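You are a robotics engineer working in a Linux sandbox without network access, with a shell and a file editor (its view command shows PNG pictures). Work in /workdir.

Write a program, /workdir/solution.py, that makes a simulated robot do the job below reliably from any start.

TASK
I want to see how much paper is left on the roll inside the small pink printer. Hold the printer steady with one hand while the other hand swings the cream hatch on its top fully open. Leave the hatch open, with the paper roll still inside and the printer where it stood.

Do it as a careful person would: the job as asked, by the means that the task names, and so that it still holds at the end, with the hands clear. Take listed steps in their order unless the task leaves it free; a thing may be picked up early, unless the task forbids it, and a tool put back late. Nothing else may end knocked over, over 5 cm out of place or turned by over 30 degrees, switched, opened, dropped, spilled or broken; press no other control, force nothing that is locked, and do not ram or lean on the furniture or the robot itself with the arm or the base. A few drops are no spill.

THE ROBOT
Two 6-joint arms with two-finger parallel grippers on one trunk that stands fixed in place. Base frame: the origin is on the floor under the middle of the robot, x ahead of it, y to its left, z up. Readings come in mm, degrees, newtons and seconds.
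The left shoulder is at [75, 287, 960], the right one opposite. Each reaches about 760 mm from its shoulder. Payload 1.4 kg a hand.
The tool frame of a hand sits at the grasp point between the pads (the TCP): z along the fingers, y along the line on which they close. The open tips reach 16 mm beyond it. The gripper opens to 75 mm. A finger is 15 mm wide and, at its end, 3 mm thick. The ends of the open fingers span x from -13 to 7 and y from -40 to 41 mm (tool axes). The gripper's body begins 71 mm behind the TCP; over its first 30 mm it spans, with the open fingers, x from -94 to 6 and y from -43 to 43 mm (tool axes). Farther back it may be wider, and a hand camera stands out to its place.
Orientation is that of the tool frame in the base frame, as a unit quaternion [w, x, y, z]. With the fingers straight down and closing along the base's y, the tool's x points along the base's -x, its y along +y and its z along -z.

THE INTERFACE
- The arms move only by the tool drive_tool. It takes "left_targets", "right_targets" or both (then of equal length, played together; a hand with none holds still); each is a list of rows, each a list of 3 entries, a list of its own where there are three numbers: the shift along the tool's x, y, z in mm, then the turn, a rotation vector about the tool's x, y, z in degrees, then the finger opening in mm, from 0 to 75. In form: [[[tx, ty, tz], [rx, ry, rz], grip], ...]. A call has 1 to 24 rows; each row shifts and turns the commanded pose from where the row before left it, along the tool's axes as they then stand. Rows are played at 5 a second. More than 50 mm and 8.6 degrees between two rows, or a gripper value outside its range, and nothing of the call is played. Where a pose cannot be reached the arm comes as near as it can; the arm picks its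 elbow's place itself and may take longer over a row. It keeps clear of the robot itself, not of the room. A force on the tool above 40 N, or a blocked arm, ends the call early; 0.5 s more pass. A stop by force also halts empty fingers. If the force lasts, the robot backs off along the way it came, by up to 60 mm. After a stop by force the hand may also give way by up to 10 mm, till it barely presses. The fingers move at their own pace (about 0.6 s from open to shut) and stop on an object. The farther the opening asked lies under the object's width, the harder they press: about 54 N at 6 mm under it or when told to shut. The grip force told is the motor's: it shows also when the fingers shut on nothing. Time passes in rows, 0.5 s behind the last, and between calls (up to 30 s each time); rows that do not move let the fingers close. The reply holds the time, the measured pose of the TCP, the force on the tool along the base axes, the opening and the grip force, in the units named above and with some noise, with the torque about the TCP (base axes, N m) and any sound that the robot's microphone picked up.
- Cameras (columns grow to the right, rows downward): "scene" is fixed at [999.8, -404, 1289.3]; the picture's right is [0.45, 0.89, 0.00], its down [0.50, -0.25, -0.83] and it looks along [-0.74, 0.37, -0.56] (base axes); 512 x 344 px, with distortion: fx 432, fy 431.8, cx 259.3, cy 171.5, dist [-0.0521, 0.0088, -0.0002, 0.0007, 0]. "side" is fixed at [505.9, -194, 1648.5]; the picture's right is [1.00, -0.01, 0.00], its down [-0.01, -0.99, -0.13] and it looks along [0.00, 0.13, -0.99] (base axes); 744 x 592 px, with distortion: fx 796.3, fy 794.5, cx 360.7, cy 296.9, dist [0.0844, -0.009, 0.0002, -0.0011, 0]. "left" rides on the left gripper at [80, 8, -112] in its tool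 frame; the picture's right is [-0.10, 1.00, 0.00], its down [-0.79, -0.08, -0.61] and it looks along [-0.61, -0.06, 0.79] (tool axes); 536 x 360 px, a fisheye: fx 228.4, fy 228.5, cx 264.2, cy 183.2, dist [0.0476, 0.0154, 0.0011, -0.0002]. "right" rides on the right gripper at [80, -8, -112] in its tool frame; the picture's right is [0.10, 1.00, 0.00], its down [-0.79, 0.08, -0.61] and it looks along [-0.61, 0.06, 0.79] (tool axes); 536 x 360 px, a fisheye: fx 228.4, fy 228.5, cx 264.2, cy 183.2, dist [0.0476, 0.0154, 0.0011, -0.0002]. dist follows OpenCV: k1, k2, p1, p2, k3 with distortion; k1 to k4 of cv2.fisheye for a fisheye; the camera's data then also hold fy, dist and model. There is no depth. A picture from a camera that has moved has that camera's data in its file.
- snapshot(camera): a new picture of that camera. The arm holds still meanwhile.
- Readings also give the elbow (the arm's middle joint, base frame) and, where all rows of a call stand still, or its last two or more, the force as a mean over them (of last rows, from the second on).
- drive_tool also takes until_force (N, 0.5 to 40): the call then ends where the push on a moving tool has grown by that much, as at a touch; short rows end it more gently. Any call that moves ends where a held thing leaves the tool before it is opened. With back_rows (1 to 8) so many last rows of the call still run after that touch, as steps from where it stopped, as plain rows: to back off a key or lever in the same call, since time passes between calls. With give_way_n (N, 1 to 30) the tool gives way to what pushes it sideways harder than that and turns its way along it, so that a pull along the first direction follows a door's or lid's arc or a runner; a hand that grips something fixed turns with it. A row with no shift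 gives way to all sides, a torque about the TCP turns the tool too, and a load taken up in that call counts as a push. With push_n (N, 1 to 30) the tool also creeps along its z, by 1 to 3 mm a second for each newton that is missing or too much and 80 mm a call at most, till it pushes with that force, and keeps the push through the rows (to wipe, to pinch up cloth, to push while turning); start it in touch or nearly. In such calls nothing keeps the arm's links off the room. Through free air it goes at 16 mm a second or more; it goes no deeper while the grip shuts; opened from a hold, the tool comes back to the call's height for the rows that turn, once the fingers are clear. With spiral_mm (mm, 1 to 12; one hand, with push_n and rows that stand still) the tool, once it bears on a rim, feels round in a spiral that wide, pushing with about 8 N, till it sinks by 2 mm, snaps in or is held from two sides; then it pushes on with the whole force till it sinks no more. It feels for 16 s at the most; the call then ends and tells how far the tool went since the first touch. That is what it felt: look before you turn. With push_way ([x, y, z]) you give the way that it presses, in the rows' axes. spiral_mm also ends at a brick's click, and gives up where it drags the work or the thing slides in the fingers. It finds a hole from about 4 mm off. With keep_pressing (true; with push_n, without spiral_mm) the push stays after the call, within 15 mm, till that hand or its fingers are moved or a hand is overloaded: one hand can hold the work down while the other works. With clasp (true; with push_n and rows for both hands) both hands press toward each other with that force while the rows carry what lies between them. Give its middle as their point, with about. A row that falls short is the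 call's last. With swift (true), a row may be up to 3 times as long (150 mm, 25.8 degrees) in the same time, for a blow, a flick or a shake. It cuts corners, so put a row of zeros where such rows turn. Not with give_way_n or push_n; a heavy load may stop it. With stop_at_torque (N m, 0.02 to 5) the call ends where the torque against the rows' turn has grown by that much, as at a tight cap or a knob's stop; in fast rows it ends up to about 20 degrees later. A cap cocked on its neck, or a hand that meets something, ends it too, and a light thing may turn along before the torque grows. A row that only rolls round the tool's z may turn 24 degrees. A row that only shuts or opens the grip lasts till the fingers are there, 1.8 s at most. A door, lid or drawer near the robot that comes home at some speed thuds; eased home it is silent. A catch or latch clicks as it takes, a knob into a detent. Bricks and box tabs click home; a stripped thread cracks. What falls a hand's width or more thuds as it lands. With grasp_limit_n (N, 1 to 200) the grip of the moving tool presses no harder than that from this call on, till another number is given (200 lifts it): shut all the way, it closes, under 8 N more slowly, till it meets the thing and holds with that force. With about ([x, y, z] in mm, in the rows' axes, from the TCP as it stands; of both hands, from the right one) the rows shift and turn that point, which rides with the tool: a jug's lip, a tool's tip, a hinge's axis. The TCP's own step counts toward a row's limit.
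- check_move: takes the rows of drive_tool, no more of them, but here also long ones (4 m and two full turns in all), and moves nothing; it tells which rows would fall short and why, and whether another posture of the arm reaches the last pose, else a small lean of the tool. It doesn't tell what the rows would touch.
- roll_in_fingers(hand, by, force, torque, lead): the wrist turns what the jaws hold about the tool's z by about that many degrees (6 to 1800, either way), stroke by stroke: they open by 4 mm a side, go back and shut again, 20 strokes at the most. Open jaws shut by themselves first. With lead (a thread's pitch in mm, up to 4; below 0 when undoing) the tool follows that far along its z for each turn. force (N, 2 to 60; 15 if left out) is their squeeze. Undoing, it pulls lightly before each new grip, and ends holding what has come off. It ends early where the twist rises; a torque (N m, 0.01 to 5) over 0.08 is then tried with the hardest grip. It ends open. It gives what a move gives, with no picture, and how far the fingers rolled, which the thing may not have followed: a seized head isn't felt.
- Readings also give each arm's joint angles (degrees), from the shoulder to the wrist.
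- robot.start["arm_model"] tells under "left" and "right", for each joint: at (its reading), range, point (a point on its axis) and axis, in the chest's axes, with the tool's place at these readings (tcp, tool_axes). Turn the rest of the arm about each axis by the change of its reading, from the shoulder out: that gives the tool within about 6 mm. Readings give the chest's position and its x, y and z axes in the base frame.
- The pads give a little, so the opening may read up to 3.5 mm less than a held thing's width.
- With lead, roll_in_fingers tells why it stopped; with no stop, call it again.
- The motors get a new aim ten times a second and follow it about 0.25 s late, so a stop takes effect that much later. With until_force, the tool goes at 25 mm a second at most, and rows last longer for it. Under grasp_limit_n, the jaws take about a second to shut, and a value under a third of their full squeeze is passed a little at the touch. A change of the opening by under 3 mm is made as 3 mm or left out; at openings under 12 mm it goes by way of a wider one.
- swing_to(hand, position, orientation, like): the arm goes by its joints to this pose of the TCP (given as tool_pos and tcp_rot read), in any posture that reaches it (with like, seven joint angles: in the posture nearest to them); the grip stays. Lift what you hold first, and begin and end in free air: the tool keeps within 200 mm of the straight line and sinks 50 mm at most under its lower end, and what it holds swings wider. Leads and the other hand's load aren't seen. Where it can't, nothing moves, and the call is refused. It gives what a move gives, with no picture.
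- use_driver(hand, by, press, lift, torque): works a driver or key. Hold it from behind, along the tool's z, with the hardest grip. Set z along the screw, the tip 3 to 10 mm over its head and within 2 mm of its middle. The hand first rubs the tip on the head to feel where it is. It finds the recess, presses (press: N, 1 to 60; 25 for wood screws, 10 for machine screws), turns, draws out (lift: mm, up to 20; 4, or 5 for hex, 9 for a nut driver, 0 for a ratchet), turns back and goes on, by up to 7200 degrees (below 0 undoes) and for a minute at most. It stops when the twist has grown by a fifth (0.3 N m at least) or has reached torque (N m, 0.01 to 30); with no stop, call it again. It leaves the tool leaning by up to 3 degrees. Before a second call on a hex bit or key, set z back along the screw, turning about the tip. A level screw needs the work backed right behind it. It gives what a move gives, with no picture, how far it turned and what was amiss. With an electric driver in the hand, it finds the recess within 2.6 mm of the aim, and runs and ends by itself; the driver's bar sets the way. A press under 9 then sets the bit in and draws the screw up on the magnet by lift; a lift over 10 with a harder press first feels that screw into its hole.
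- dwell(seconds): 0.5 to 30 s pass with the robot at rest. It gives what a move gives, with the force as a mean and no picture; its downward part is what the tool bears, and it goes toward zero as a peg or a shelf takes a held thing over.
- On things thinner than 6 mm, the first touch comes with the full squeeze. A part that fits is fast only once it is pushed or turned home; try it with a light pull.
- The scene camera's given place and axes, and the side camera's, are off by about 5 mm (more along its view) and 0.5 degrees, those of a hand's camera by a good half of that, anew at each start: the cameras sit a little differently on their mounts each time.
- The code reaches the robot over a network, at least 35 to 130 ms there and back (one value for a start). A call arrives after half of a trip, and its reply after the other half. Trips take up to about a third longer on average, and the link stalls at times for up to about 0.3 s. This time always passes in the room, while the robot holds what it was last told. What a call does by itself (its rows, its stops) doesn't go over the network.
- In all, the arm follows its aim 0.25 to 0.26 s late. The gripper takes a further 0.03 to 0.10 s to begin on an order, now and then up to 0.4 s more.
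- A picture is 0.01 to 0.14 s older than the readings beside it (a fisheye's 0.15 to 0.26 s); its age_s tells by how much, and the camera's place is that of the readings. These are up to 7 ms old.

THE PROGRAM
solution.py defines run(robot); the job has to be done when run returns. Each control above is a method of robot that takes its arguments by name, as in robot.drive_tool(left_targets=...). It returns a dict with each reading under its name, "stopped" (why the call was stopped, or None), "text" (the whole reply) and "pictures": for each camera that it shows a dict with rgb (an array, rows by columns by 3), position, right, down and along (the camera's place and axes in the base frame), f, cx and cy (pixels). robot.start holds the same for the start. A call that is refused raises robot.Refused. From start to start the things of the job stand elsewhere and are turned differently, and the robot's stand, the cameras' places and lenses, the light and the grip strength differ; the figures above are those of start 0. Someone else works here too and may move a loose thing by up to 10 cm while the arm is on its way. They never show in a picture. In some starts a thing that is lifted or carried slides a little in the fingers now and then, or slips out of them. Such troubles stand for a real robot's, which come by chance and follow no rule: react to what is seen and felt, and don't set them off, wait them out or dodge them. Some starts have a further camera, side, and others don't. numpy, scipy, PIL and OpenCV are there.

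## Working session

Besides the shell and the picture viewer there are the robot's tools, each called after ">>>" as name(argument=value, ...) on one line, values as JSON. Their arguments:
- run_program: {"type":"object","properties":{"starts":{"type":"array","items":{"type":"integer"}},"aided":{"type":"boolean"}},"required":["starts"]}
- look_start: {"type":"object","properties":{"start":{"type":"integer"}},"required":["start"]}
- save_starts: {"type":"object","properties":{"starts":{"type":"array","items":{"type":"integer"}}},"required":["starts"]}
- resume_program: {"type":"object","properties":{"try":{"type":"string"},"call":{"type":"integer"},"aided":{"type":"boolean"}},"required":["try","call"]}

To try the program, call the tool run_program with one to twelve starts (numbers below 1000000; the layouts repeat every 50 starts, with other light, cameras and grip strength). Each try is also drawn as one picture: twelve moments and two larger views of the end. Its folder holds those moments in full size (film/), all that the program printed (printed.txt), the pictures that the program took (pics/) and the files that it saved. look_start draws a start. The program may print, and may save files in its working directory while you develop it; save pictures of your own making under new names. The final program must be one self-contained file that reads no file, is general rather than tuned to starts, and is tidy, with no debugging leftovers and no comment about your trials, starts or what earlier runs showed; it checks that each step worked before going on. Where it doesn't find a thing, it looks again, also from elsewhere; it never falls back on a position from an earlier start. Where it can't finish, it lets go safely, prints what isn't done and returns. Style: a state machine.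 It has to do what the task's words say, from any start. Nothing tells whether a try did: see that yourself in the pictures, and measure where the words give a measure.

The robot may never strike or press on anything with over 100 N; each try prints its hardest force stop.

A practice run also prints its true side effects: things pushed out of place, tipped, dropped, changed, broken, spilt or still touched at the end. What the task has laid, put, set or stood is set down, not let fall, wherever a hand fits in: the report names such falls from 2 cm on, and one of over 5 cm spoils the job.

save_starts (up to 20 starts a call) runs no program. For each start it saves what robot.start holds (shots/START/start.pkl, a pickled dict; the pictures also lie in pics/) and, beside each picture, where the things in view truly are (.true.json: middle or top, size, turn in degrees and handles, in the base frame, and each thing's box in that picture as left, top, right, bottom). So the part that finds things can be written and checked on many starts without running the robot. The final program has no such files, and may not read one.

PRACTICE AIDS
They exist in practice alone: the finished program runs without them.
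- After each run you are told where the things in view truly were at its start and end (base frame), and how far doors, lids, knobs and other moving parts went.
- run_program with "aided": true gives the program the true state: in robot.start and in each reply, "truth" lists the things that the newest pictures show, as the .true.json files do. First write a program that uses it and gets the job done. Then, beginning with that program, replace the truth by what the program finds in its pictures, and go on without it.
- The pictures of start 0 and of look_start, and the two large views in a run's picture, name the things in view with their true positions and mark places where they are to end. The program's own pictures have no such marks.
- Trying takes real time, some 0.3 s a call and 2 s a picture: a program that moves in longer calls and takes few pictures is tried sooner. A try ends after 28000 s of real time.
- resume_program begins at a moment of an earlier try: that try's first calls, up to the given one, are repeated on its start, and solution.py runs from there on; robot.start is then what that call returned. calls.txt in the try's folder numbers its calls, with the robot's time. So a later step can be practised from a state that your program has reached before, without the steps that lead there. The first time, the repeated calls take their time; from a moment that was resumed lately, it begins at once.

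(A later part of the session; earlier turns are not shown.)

View /workdir/dev/m_scene.png

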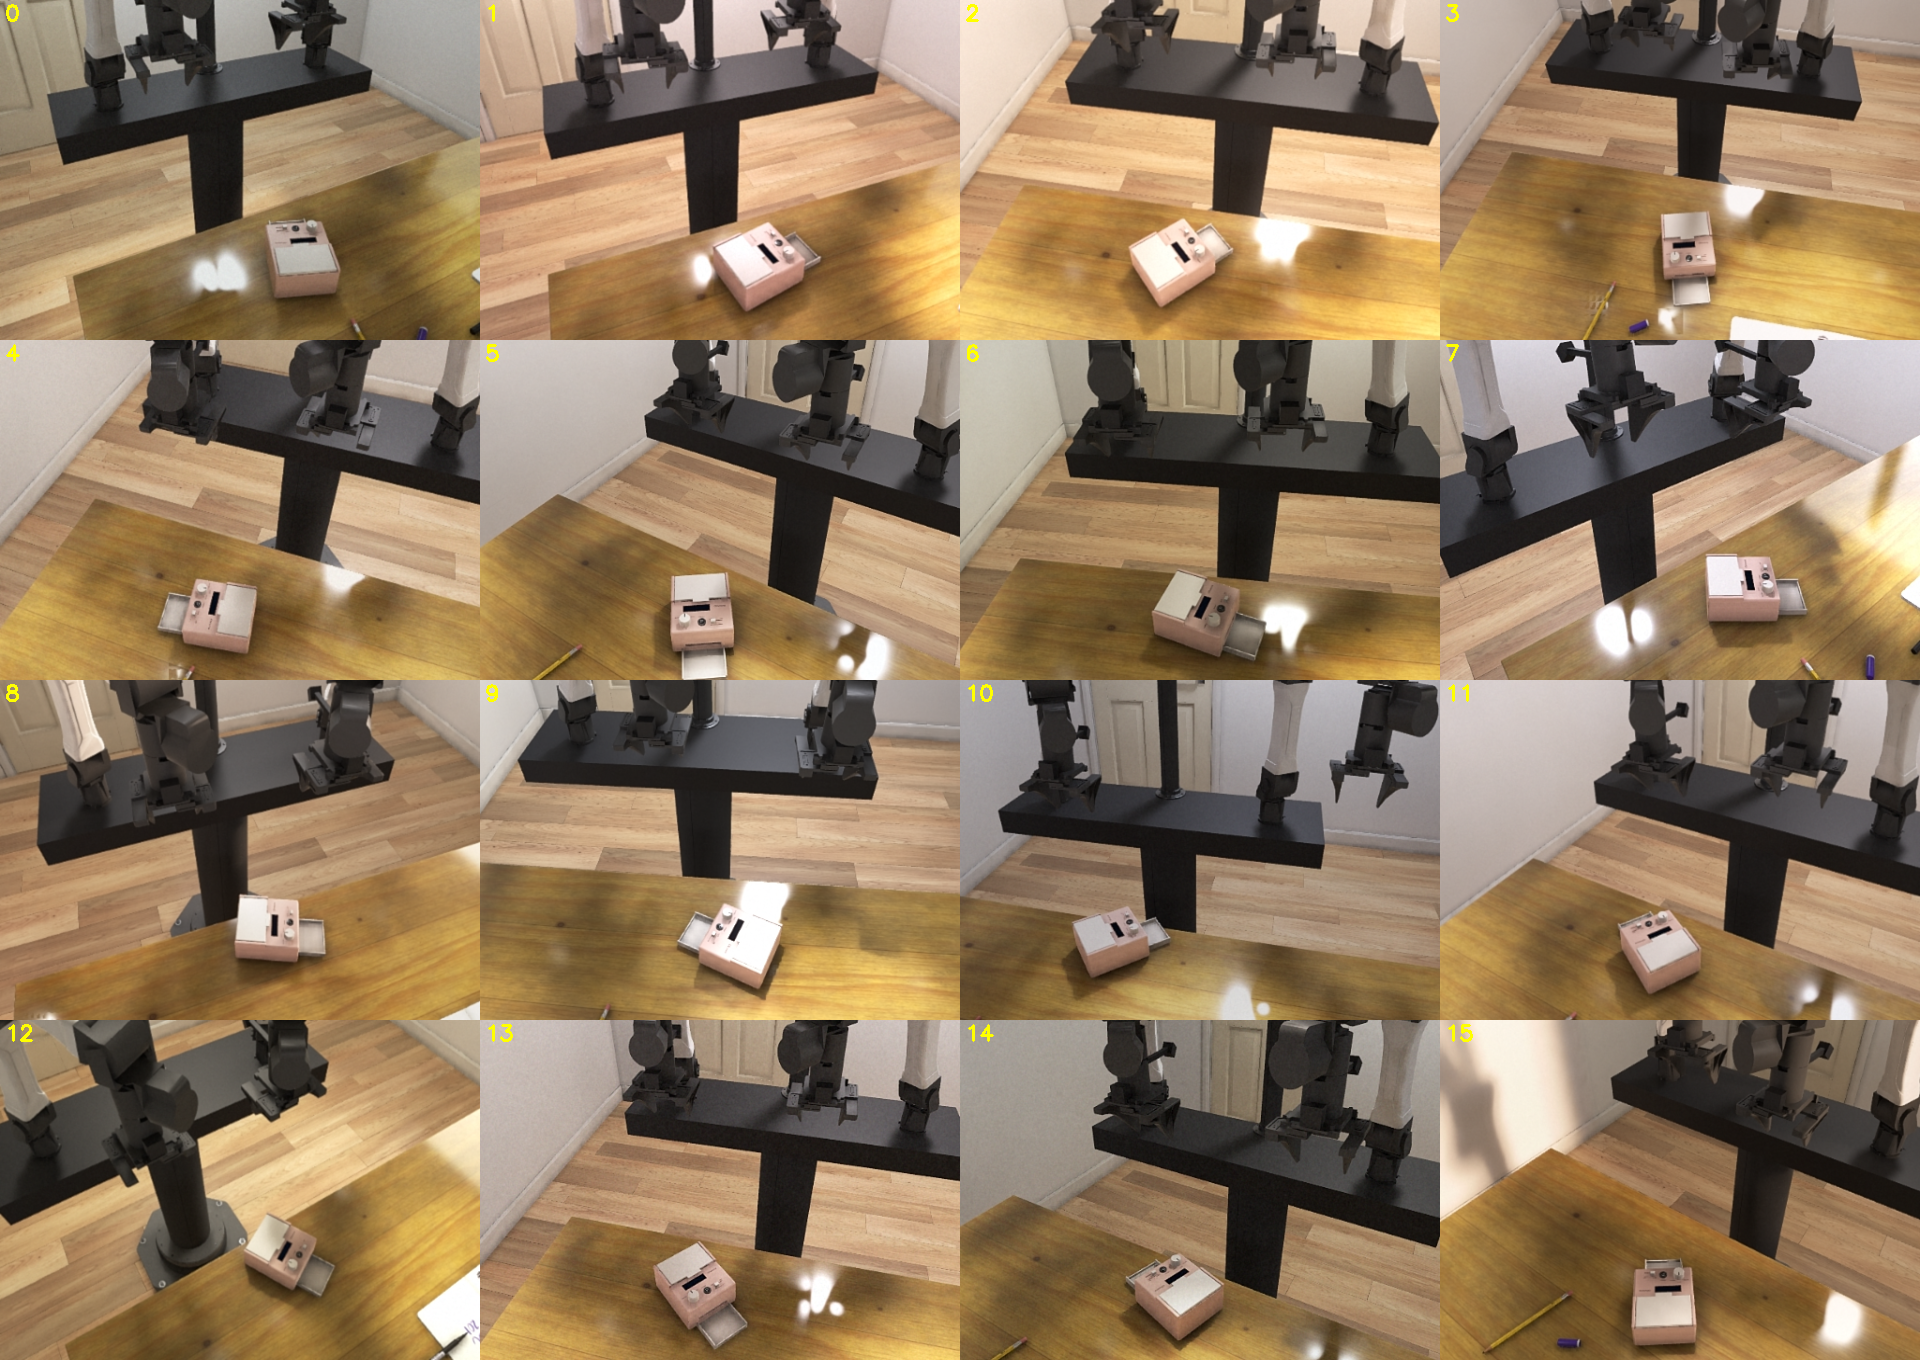

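View /workdir/dev/m_side.png

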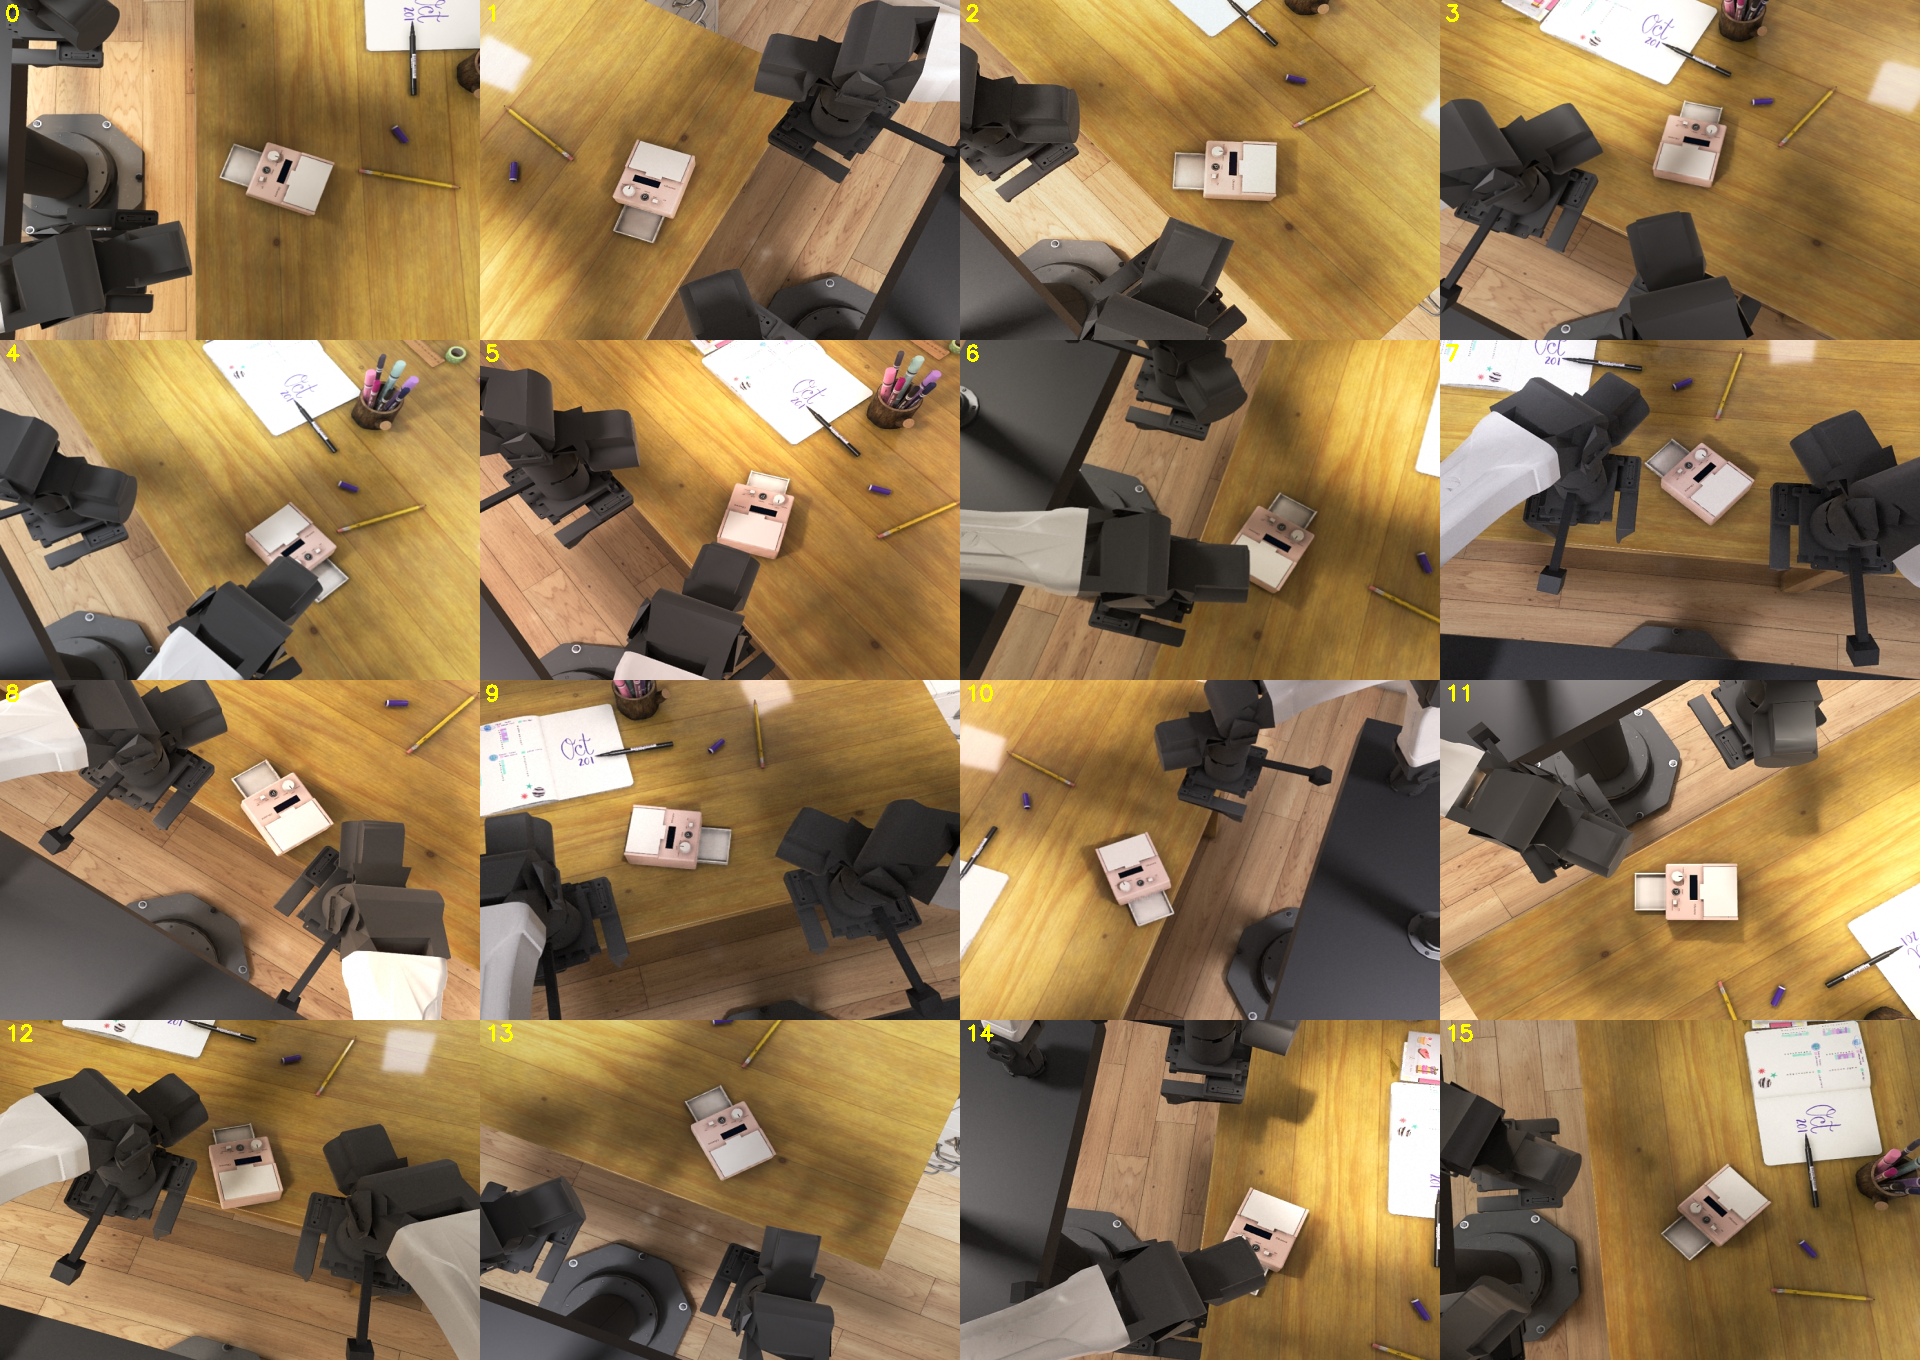

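```bash
cd /workdir; cat > dev/common.py <<'E'
import pickle, json, glob, os, numpy as np, cv2
def load(s):
    st=pickle.load(open(f'/workdir/shots/{s}/start.pkl','rb'))
    T={}
    for f in glob.glob(f'/workdir/shots/{s}/pics/*.true.json'):
        for t in json.load(open(f))['things']: T[t['name']]=t
    return st,T
def project(cam,P):
    P=np.asarray(P,float)-np.asarray(cam['position'])
    x=P@np.asarray(cam['right']);y=P@np.asarray(cam['down']);z=P@np.asarray(cam['along'])
    d=cam.get('dist'); fy=cam.get('fy',cam['f'])
    if cam.get('model')=='fisheye':
        r=np.hypot(x,y); th=np.arctan2(r,z); t2=th*th
        td=th*(1+t2*(d[0]+t2*(d[1]+t2*(d[2]+t2*d[3]))))
        s=td/np.maximum(r,1e-9); u=x*s; v=y*s
    else:
        a=x/z;b=y/z;r2=a*a+b*b
        k=1+r2*(d[0]+r2*(d[1]+r2*d[4]))
        u=a*k+2*d[2]*a*b+d[3]*(r2+2*a*a); v=b*k+d[2]*(r2+2*b*b)+2*d[3]*a*b
    return np.stack([cam['f']*u+cam['cx'],fy*v+cam['cy']],-1)
def frame(T):
    p=T['thermal printer']; a=np.radians(p['yaw'])
    R=np.array([[np.cos(a),-np.sin(a),0],[np.sin(a),np.cos(a),0],[0,0,1]])
    o=np.array([p['centre'][0],p['centre'][1],p['foot_top_z'][0]])
    return o,R
def loadpic(path):
    cam=json.load(open(path.replace('.png','.json')))
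    cam['rgb']=cv2.imread(path)[...,::-1].copy()
    for k in ('position','right','down','along','dist'): cam[k]=np.array(cam[k],float)
    return cam
E
cat > dev/zoom.py <<'E'
from common import *
ims=[];ims2=[]
for s in [0,1,2,3,8,9,11,13,15,20,21,22]:
    st,T=load(s); o,R=frame(T)
    for n,L in (('side',ims),('scene',ims2)):
        cam=st['pictures'][n]
        c=project(cam,o+[0,0,30]); h=110 if n=='side' else 70
        M=np.array([[240/h,0,240-c[0]*240/h],[0,240/h,240-c[1]*240/h]])
        L.append(cv2.warpAffine(cam['rgb'],M,(480,480),flags=cv2.INTER_CUBIC)[...,::-1])
for n,L in (('side',ims),('scene',ims2)):
    cv2.imwrite(f'z_{n}.png',np.vstack([np.hstack(L[i:i+4]) for i in range(0,len(L),4)]))
acc={}
for s in range(35):
    st,T=load(s); o,R=frame(T)
    for k,t in T.items():
        if 'print' not in k: continue
        for kk in ('centre','pivot'):
            if kk in t: acc.setdefault((k,kk),[]).append(R.T@(np.array(t[kk])-o))
        if 'handles' in t: acc.setdefault((k,'h'),[]).append(R.T@(np.array(t['handles'][0])-o))
        if 'axis' in t: acc.setdefault((k,'axis'),[]).append(R.T@(np.array(t['axis'])))
for k,v in acc.items(): print(k,np.mean(v,0).round(2),np.std(v,0).round(2))
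E
cd dev; python3 zoom.py
```

```text
('thermal printer', 'centre') [ 0.  0. 28.] [0. 0. 0.]
('thermal printer lid', 'centre') [ 0.23 57.   55.  ] [0.43 0.43 0.  ]
('thermal printer lid', 'pivot') [ 0.16 85.93 53.  ] [0.47 0.32 0.  ]
('thermal printer lid', 'h') [ 0.26 23.96 56.  ] [0.37 0.38 0.  ]
('thermal printer lid', 'axis') [-1.  0.  0.] [0. 0. 0.]
('thermal printer power switch', 'centre') [ 19.12 -17.02  55.  ] [0.35 0.46 0.  ]
('thermal printer power switch', 'h') [ 19.12 -17.02  56.  ] [0.35 0.46 0.  ]
('thermal printer power switch', 'axis') [ 1. -0.  0.] [0. 0. 0.]
('print key', 'centre') [  0.06 -15.    52.  ] [0.36 0.44 0.  ]
('print key', 'h') [  0.06 -15.    54.  ] [0.36 0.44 0.  ]
('print key', 'axis') [ 0.  0. -1.] [0. 0. 0.]
('thermal printer design dial', 'centre') [-27.87 -12.89  57.  ] [0.42 0.39 0.  ]
('thermal printer design dial', 'pivot') [-27.87 -12.89  52.  ] [0.42 0.39 0.  ]
('thermal printer design dial', 'h') [-27.87 -12.89  58.  ] [0.42 0.39 0.  ]
('thermal printer design dial', 'axis') [ 0.  0. -1.] [0. 0. 0.]
```

View /workdir/dev/z_side.png

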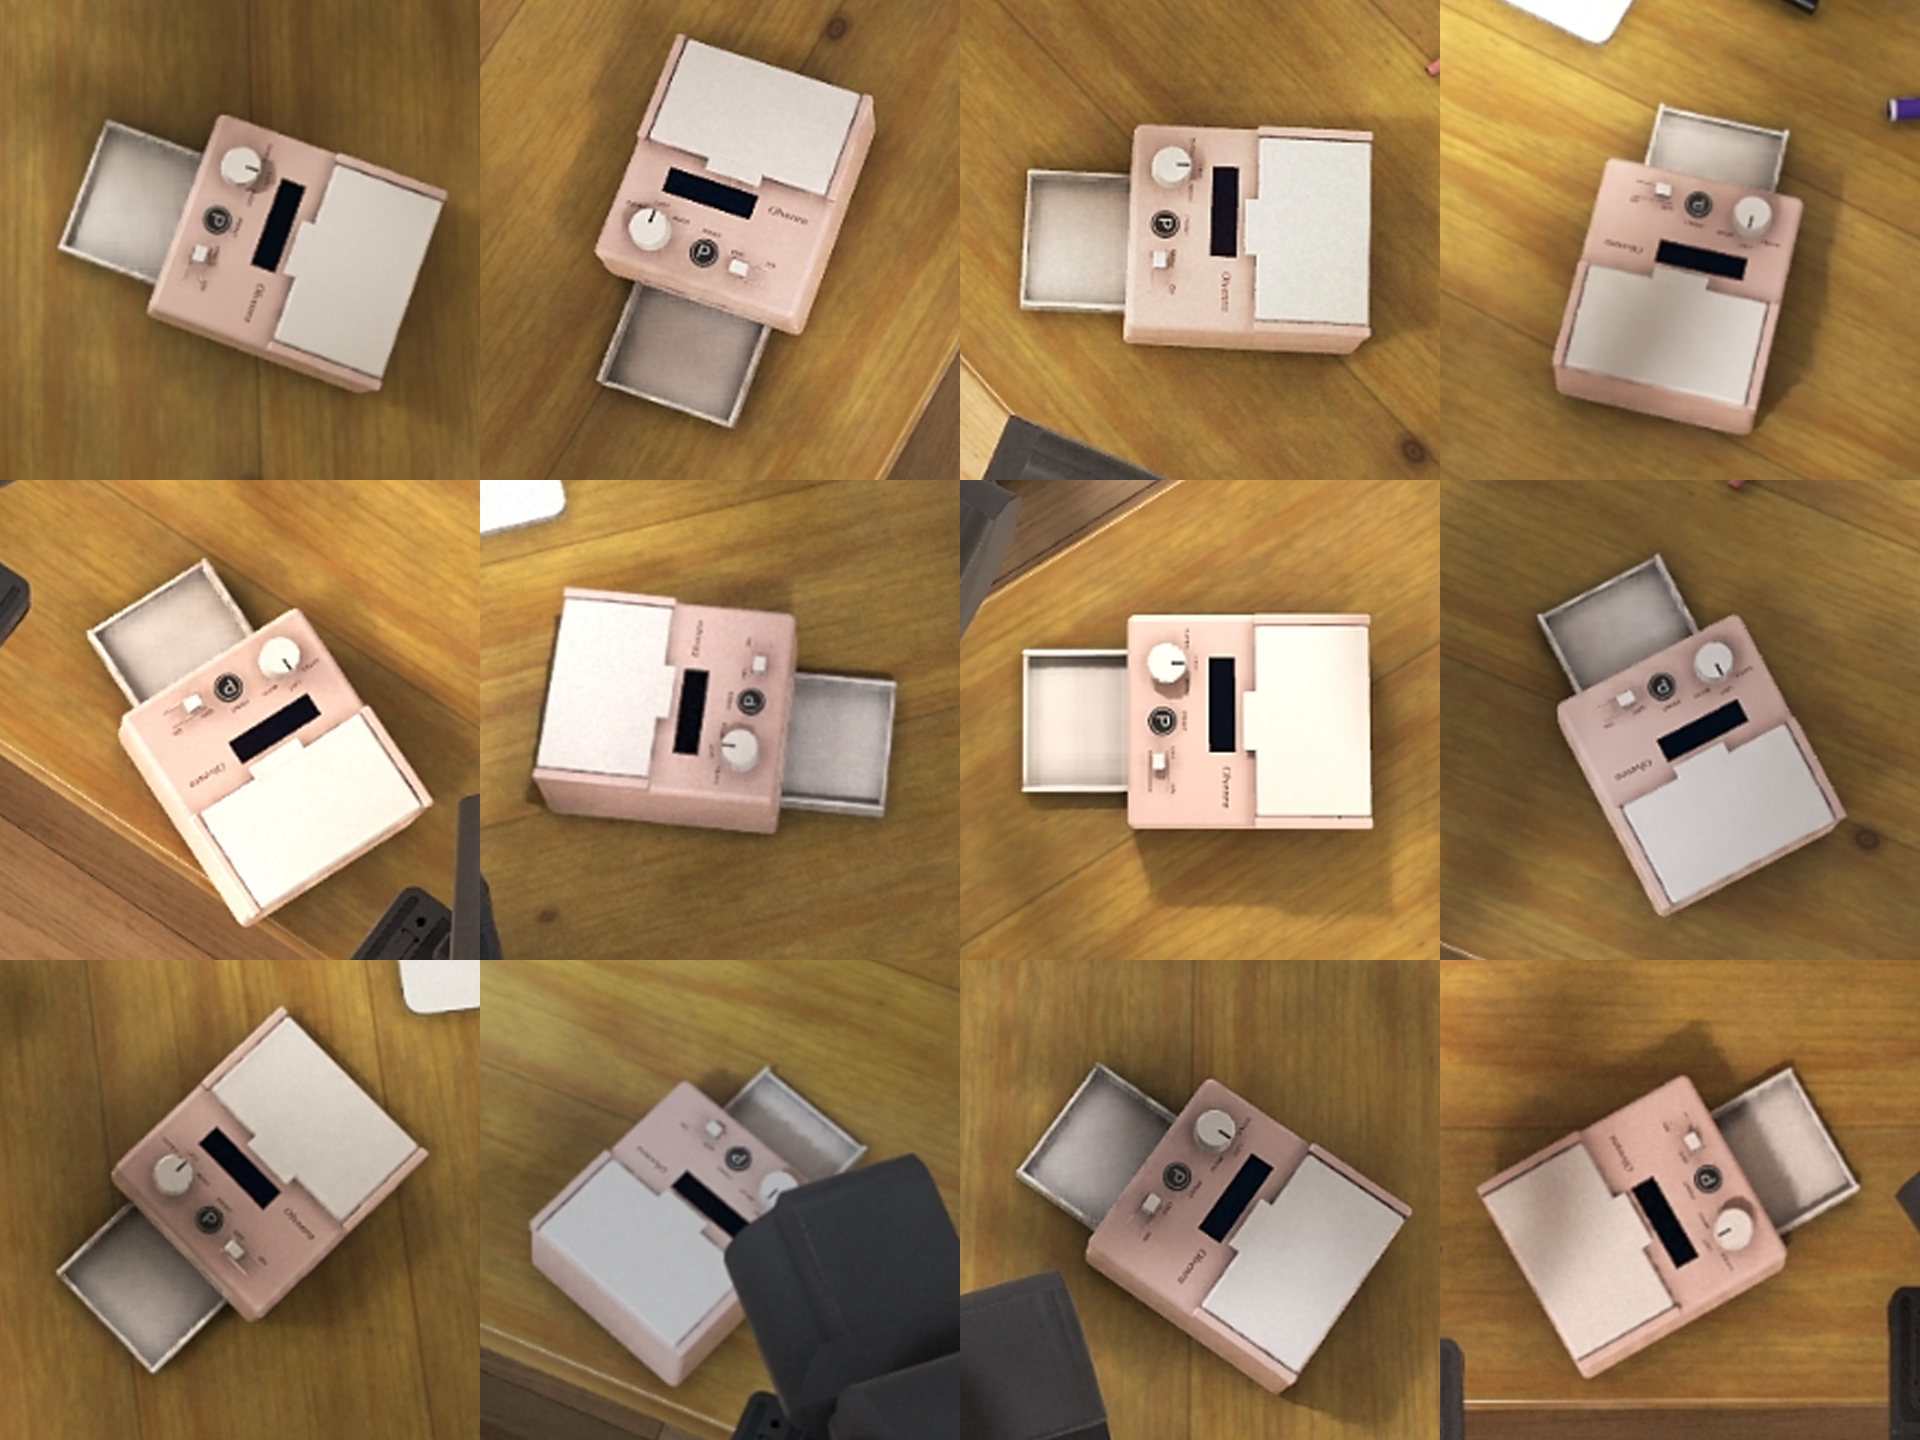

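View /workdir/dev/z_scene.png

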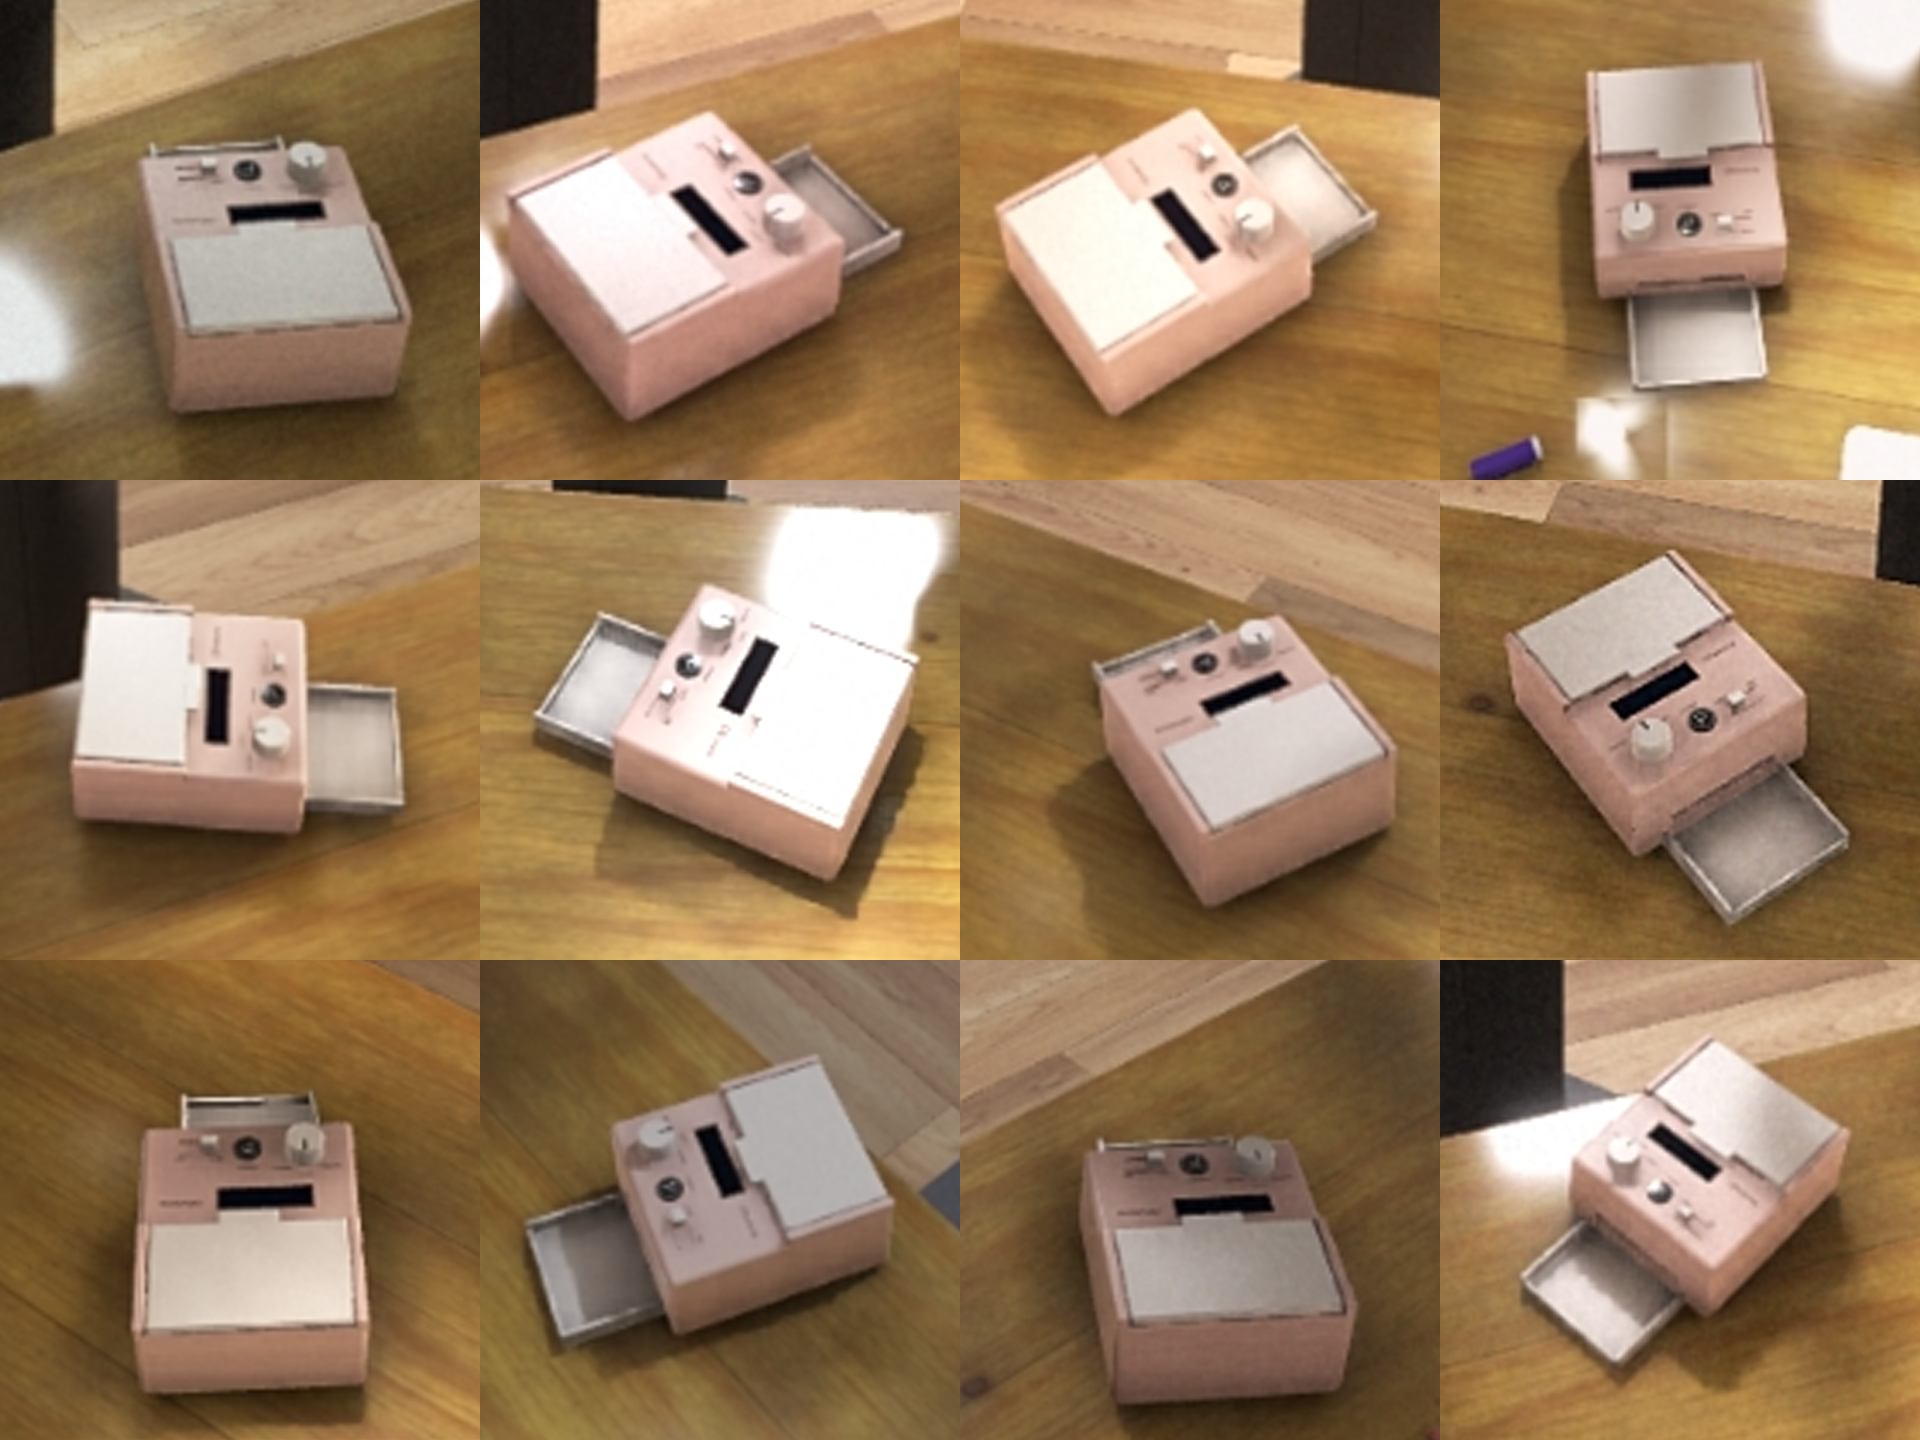

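```bash
cd /workdir; cat > dev/lib.py <<'E'
import numpy as np, cv2, pickle, time
from scipy.spatial.transform import Rotation as Rot
np.set_printoptions(suppress=True, precision=2, linewidth=160)
def unit(v):
    v=np.asarray(v,float); return v/np.linalg.norm(v)
def rot(axis,deg):
    return Rot.from_rotvec(unit(axis)*np.radians(deg)).as_matrix()
def q2R(q): return Rot.from_quat([q[1],q[2],q[3],q[0]]).as_matrix()
def R2q(R):
    q=Rot.from_matrix(R).as_quat(); return [float(q[3]),float(q[0]),float(q[1]),float(q[2])]
def rv(R): return np.degrees(Rot.from_matrix(R).as_rotvec())
def axes(z,x):
    z=unit(z); x=unit(np.asarray(x,float)-z*(z@np.asarray(x,float))); return np.column_stack([x,np.cross(z,x),z])
class Kin:
    def __init__(s,start,hand):
        m=start['arm_model'][hand]; idx=[0,1,3,4,5,6]
        C=np.array(start['chest axes']).T; c=np.array(start['chest position'])
        s.at=np.array(m['at'])[idx]; s.rng=np.array(m['range'])[idx]
        s.pt=np.array(m['point'])[idx]@C.T+c; s.ax=np.array(m['axis'])[idx]@C.T
        s.ax/=np.linalg.norm(s.ax,axis=1)[:,None]
        s.tcp=C@np.array(m['tcp'])+c; s.R=Rot.from_matrix(C@np.array(m['tool_axes']).T).as_matrix()
    def fk(s,q):
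        R=np.eye(3);t=np.zeros(3);P=[];A=[]
        for i in range(6):
            P.append(R@s.pt[i]+t);A.append(R@s.ax[i])
            r=Rot.from_rotvec(s.ax[i]*np.radians(q[i]-s.at[i])).as_matrix()
            t=t+R@(s.pt[i]-r@s.pt[i]);R=R@r
        return R@s.tcp+t,R@s.R,np.array(P),np.array(A)
    def ik(s,p,R,q0=None):
        q=np.array(s.at if q0 is None else q0,float)
        for it in range(60):
            pp,RR,P,A=s.fk(q)
            e=np.r_[p-pp,200*Rot.from_matrix(R@RR.T).as_rotvec()]
            if np.linalg.norm(e)<0.1: break
            J=np.vstack([np.cross(A,pp-P).T,200*A.T])
            dq=np.degrees(J.T@np.linalg.solve(J@J.T+100*np.eye(6),e))
            dq*=min(1,20/np.abs(dq).max())
            q=np.clip(q+dq,s.rng[:,0],s.rng[:,1])
        return q,np.linalg.norm(e)
def pose(r,h): return np.array(r[h+'_tool_pos']),q2R(r[h+'_tcp_rot'])
def truth(r):
    t=r.get('truth')
    if isinstance(t,dict): t=t.get('things',t)
    return {x['name']:x for x in t} if t else {}
def pframe(T):
    p=T['thermal printer']
    return np.array([p['centre'][0],p['centre'][1],p['foot_top_z'][0]]),rot([0,0,1],p['yaw'])
class Bot:
    def __init__(s,robot):
        s.robot=robot; s.r=robot.start; s.cmd={h:pose(s.r,h) for h in ('left','right')}
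        s.grip={h:min(75.,max(0.,s.r[h+'_opening'])) for h in s.cmd}; s.log=[]; s.n=0
    def show(s,h,tag=''):
        r=s.r;p,R=pose(r,h);c,C=s.cmd[h]
        lid=truth(r).get('thermal printer lid',{}).get('now')
        print(f"#{s.n} {tag} t={r['clock']:.1f} {h} p={p} err={p-c} rerr={rv(R@C.T)} F={r[h+'_force']} open={r[h+'_opening']} g={r[h+'_grip_force']} stop={r['stopped']} lid={lid}")
    def rec(s,r,tag):
        s.r=r; s.n+=1; s.log.append((tag,dict(s.cmd),r))
    def save(s): pickle.dump(s.log,open('log.pkl','wb'))
    def path(s,h,poses,grip=None,step=40,astep=8,hold=0,tag='',**kw):
        if grip is not None: s.grip[h]=grip
        rows=[];c,C=s.cmd[h]
        for p,R in poses:
            w=rv(C.T@R); n=max(1,int(np.ceil(max(np.linalg.norm(p-c)/step,np.linalg.norm(w)/astep))))
            d=(p-c)/n
            for i in range(n):
                rows.append([(C.T@d).tolist(),(w/n).tolist(),float(s.grip[h])]); C=C@Rot.from_rotvec(np.radians(w/n)).as_matrix()
            c=p
        rows+=[[[0,0,0],[0,0,0],float(s.grip[h])]]*hold
        s.cmd[h]=(np.array(c),C)
        for i in range(0,len(rows),24):
            s.rec(s.robot.drive_tool(**{h+'_targets':rows[i:i+24]},**kw),tag)
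            if s.r['stopped']: break
        s.show(h,tag)
        return s.r
    def go(s,h,p,R=None,**kw): return s.path(h,[(np.array(p,float),s.cmd[h][1] if R is None else R)],**kw)
    def swing(s,h,p,R,**kw):
        s.rec(s.robot.swing_to(hand=h,position=[float(x) for x in p],orientation=R2q(R),**kw),'swing'); s.cmd[h]=(np.array(p,float),R); s.show(h,'swing')
    def snap(s,c,tag='snap'):
        r=s.robot.snapshot(camera=c); s.n+=1; s.log.append((tag,dict(s.cmd),r)); return r
E
cat > dev/e1.py <<'E'
def run(robot):
    b=Bot(robot); print(type(robot.start['truth']), [m for m in dir(robot) if not m.startswith('_')])
    T=truth(robot.start); o,P=pframe(T)
    # close-ups of the right fingers from the left camera
    b.go('left',[380,60,1000],axes([0.3,-0.3,-1],[-1,0,0]))
    print(b.r['text']); print(b.r.keys(), b.r['pictures'].keys())
    r=b.snap('left'); print(r['text']); print(r.keys())
    for tilt,hh in ((30,130),(45,100),(60,90)):
        t=np.radians(tilt)
        R=P@axes([0,np.sin(t),-np.cos(t)],[0,-1,0])
        b.go('right',o+P@[0,10,hh],R,hold=2)
        b.snap('right'); b.snap('scene')
    b.go('right',b.cmd['right'][0],hold=2)
    b.go('right',b.cmd['right'][0],hold=2)
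    for i in range(8): b.go('right',b.cmd['right'][0]+[0,0,1])
    for i in range(8): b.go('right',b.cmd['right'][0]+[0,0,-1])
    for i in range(8): b.go('right',b.cmd['right'][0]+[0,1,0])
    for i in range(8): b.go('right',b.cmd['right'][0]+[0,-1,0])
    b.go('left',[300,250,1000])
    b.go('right',b.cmd['right'][0]+[-50,0,100])
    b.go('right',[520,-180,1430],axes([1,0.2,0],[0,0,-1]),hold=2); b.snap('side')
    b.go('right',[520,-180,1430],grip=0,hold=4); b.snap('side'); b.snap('right')
    b.go('right',[520,-180,1430],axes([1,0.2,0],[0,1,0]),hold=2); b.snap('side')
    b.go('right',[520,-180,1430],grip=40,hold=4); b.snap('side'); b.snap('right')
    b.save()
E
cat > dev/mk.sh <<'E'
#!/bin/bash
cd /workdir/dev; cat "$@" > ../solution.py
E
chmod +x dev/mk.sh; dev/mk.sh lib.py e1.py
```

```text
(no output)
```

>>> run_program(starts=[0], aided=true)

```text
start 0: the program ran to its end; ended at 48 s after 57 calls; force stops 0; side effects: none; picture: runs/003_start0/film.png
truly, at the start (base frame, mm): thermal printer middle [576.0, -91.0, 778.0], turned -111.0 degrees; thermal printer lid middle [629.0, -112.0, 805.0], turned to -0.0 degrees (shut 0.0, open 105.0); thermal printer power switch middle [553.0, -103.0, 805.0], slid to 0.0 (shut 0.0, open 10.0); print key middle [562.0, -86.0, 802.0], slid to -0.0 (shut 0.0, open 2.0); thermal printer design dial middle [574.0, -60.0, 807.0], turned to -0.0 degrees (shut -45.0, open 45.0)
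truly, at the end (base frame, mm): thermal printer middle [576.0, -91.0, 778.0], turned -111.0 degrees; thermal printer lid middle [629.0, -112.0, 805.0], turned to -0.0 degrees (shut 0.0, open 105.0)
truly, parts that move: thermal printer lid turns from 0 (shut) to 105 (open) degrees: -0 at the start, -0 to -0 on the way, -0 at the end; thermal printer power switch slides from 0 (shut) to 10 (open) mm: 0 at the start, 0 to 0 on the way, 0 at the end; print key slides from 0 (shut) to 2 (open) mm: -0 at the start, -0 to -0 on the way, -0 at the end; thermal printer design dial turns from -45 (shut) to 45 (open) degrees: -0 at the start, -0 to -0 on the way, -0 at the end
-0.64 -1.12  0.7 ] rerr=[0.48 0.26 0.21] F=[-3.2, -2.9, 0.8] open=74.9 g=0.0 stop=None lid=-0.0
#35  t=26.6 right p=[584.5 -89.2 841.1] err=[-0.84 -0.62  1.1 ] rerr=[0.46 0.17 0.22] F=[-4.1, -3.8, 0.6] open=74.9 g=0.1 stop=None lid=-0.0
#36  t=27.4 right p=[584.6 -87.6 842.2] err=[-0.74 -0.02  2.2 ] rerr=[0.37 0.02 0.31] F=[-3.6, -3.6, 1.4] open=74.9 g=0.0 stop=None lid=-0.0
#37  t=28.2 right p=[585.4 -87.2 842.4] err=[ 0.06 -0.62  2.4 ] rerr=[ 0.51 -0.1   0.28] F=[-4.0, -3.2, 1.0] open=74.9 g=0.0 stop=None lid=-0.0
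#38  t=29.0 right p=[585.6 -87.4 842.6] err=[0.26 0.18 2.6 ] rerr=[ 0.51 -0.1   0.28] F=[-1.7, -1.2, 0.5] open=74.9 g=0.1 stop=None lid=-0.0
#39  t=29.8 right p=[585.6 -87.4 842.5] err=[0.26 1.18 2.5 ] rerr=[ 0.51 -0.1   0.28] F=[-2.9, -1.4, 0.7] open=74.9 g=0.1 stop=None lid=-0.0
#40  t=30.5 right p=[585.4 -87.7 842.6] err=[0.06 1.88 2.6 ] rerr=[ 0.51 -0.1   0.28] F=[0.3, -0.3, 1.1] open=74.9 g=0.0 stop=None lid=-0.0
#41  t=31.3 right p=[585.9 -88.8 842.8] err=[0.56 1.78 2.8 ] rerr=[ 0.56 -0.11  0.19] F=[0.6, 0.9, 0.9] open=74.9 g=0.1 stop=None lid=-0.0
#42  t=32.1 right p=[585.4 -89.  842. ] err=[0.06 2.58 2.  ] rerr=[0.48 0.   0.12] F=[1.5, 1.6, 0.1] open=74.9 g=0.1 stop=None lid=-0.0
#43  t=32.9 right p=[585.6 -90.1 841.8] err=[0.26 2.48 1.8 ] rerr=[ 0.44  0.01 -0.03] F=[2.2, 2.5, 0.4] open=74.9 g=0.1 stop=None lid=-0.0
#44  t=33.6 right p=[585.2 -90.8 840.9] err=[-0.14  2.78  0.9 ] rerr=[0.29 0.04 0.01] F=[1.2, 1.7, 0.7] open=74.9 g=0.0 stop=None lid=-0.0
#45  t=34.4 right p=[584.4 -91.9 839.3] err=[-0.94  2.68 -0.7 ] rerr=[0.26 0.2  0.11] F=[-1.9, -0.2, 1.5] open=74.9 g=0.0 stop=None lid=-0.0
#46  t=36.2 left p=[ 303.9  251.3 1000.6] err=[3.9 1.3 0.6] rerr=[ 0.41 -0.19  0.29] F=[3.9, -0.6, 2.8] open=74.9 g=0.1 stop=None lid=-0.0
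#47  t=37.4 right p=[539.6 -92.9 937.5] err=[ 4.26  1.68 -2.5 ] rerr=[0.4  0.18 0.32] F=[3.7, 1.7, -1.4] open=74.9 g=0.2 stop=None lid=-0.0
#48  t=40.5 right p=[ 521.5 -168.5 1369.6] err=[  1.5  11.5 -60.4] rerr=[ 1.11  2.8  -4.25] F=[0.5, -0.1, 0.5] open=74.9 g=0.2 stop=None lid=-0.0
#50  t=42.5 right p=[ 519.9 -169.  1367.5] err=[ -0.1  11.  -62.5] rerr=[ 0.88  3.43 -4.25] F=[-0.6, 0.5, -0.9] open=0.0 g=37.6 stop=None lid=-0.0
#53  t=46.1 right p=[ 523.9 -168.5 1359.2] err=[  3.9  11.5 -70.8] rerr=[-0.19  4.88 -4.14] F=[3.8, 1.6, 3.5] open=0.0 g=37.8 stop=None lid=-0.0
#55  t=48.1 right p=[ 524.4 -168.5 1359. ] err=[  4.4  11.5 -71. ] rerr=[-0.07  4.77 -4.14] F=[2.0, 1.3, 1.0] open=40.0 g=0.0 stop=None lid=-0.0
```

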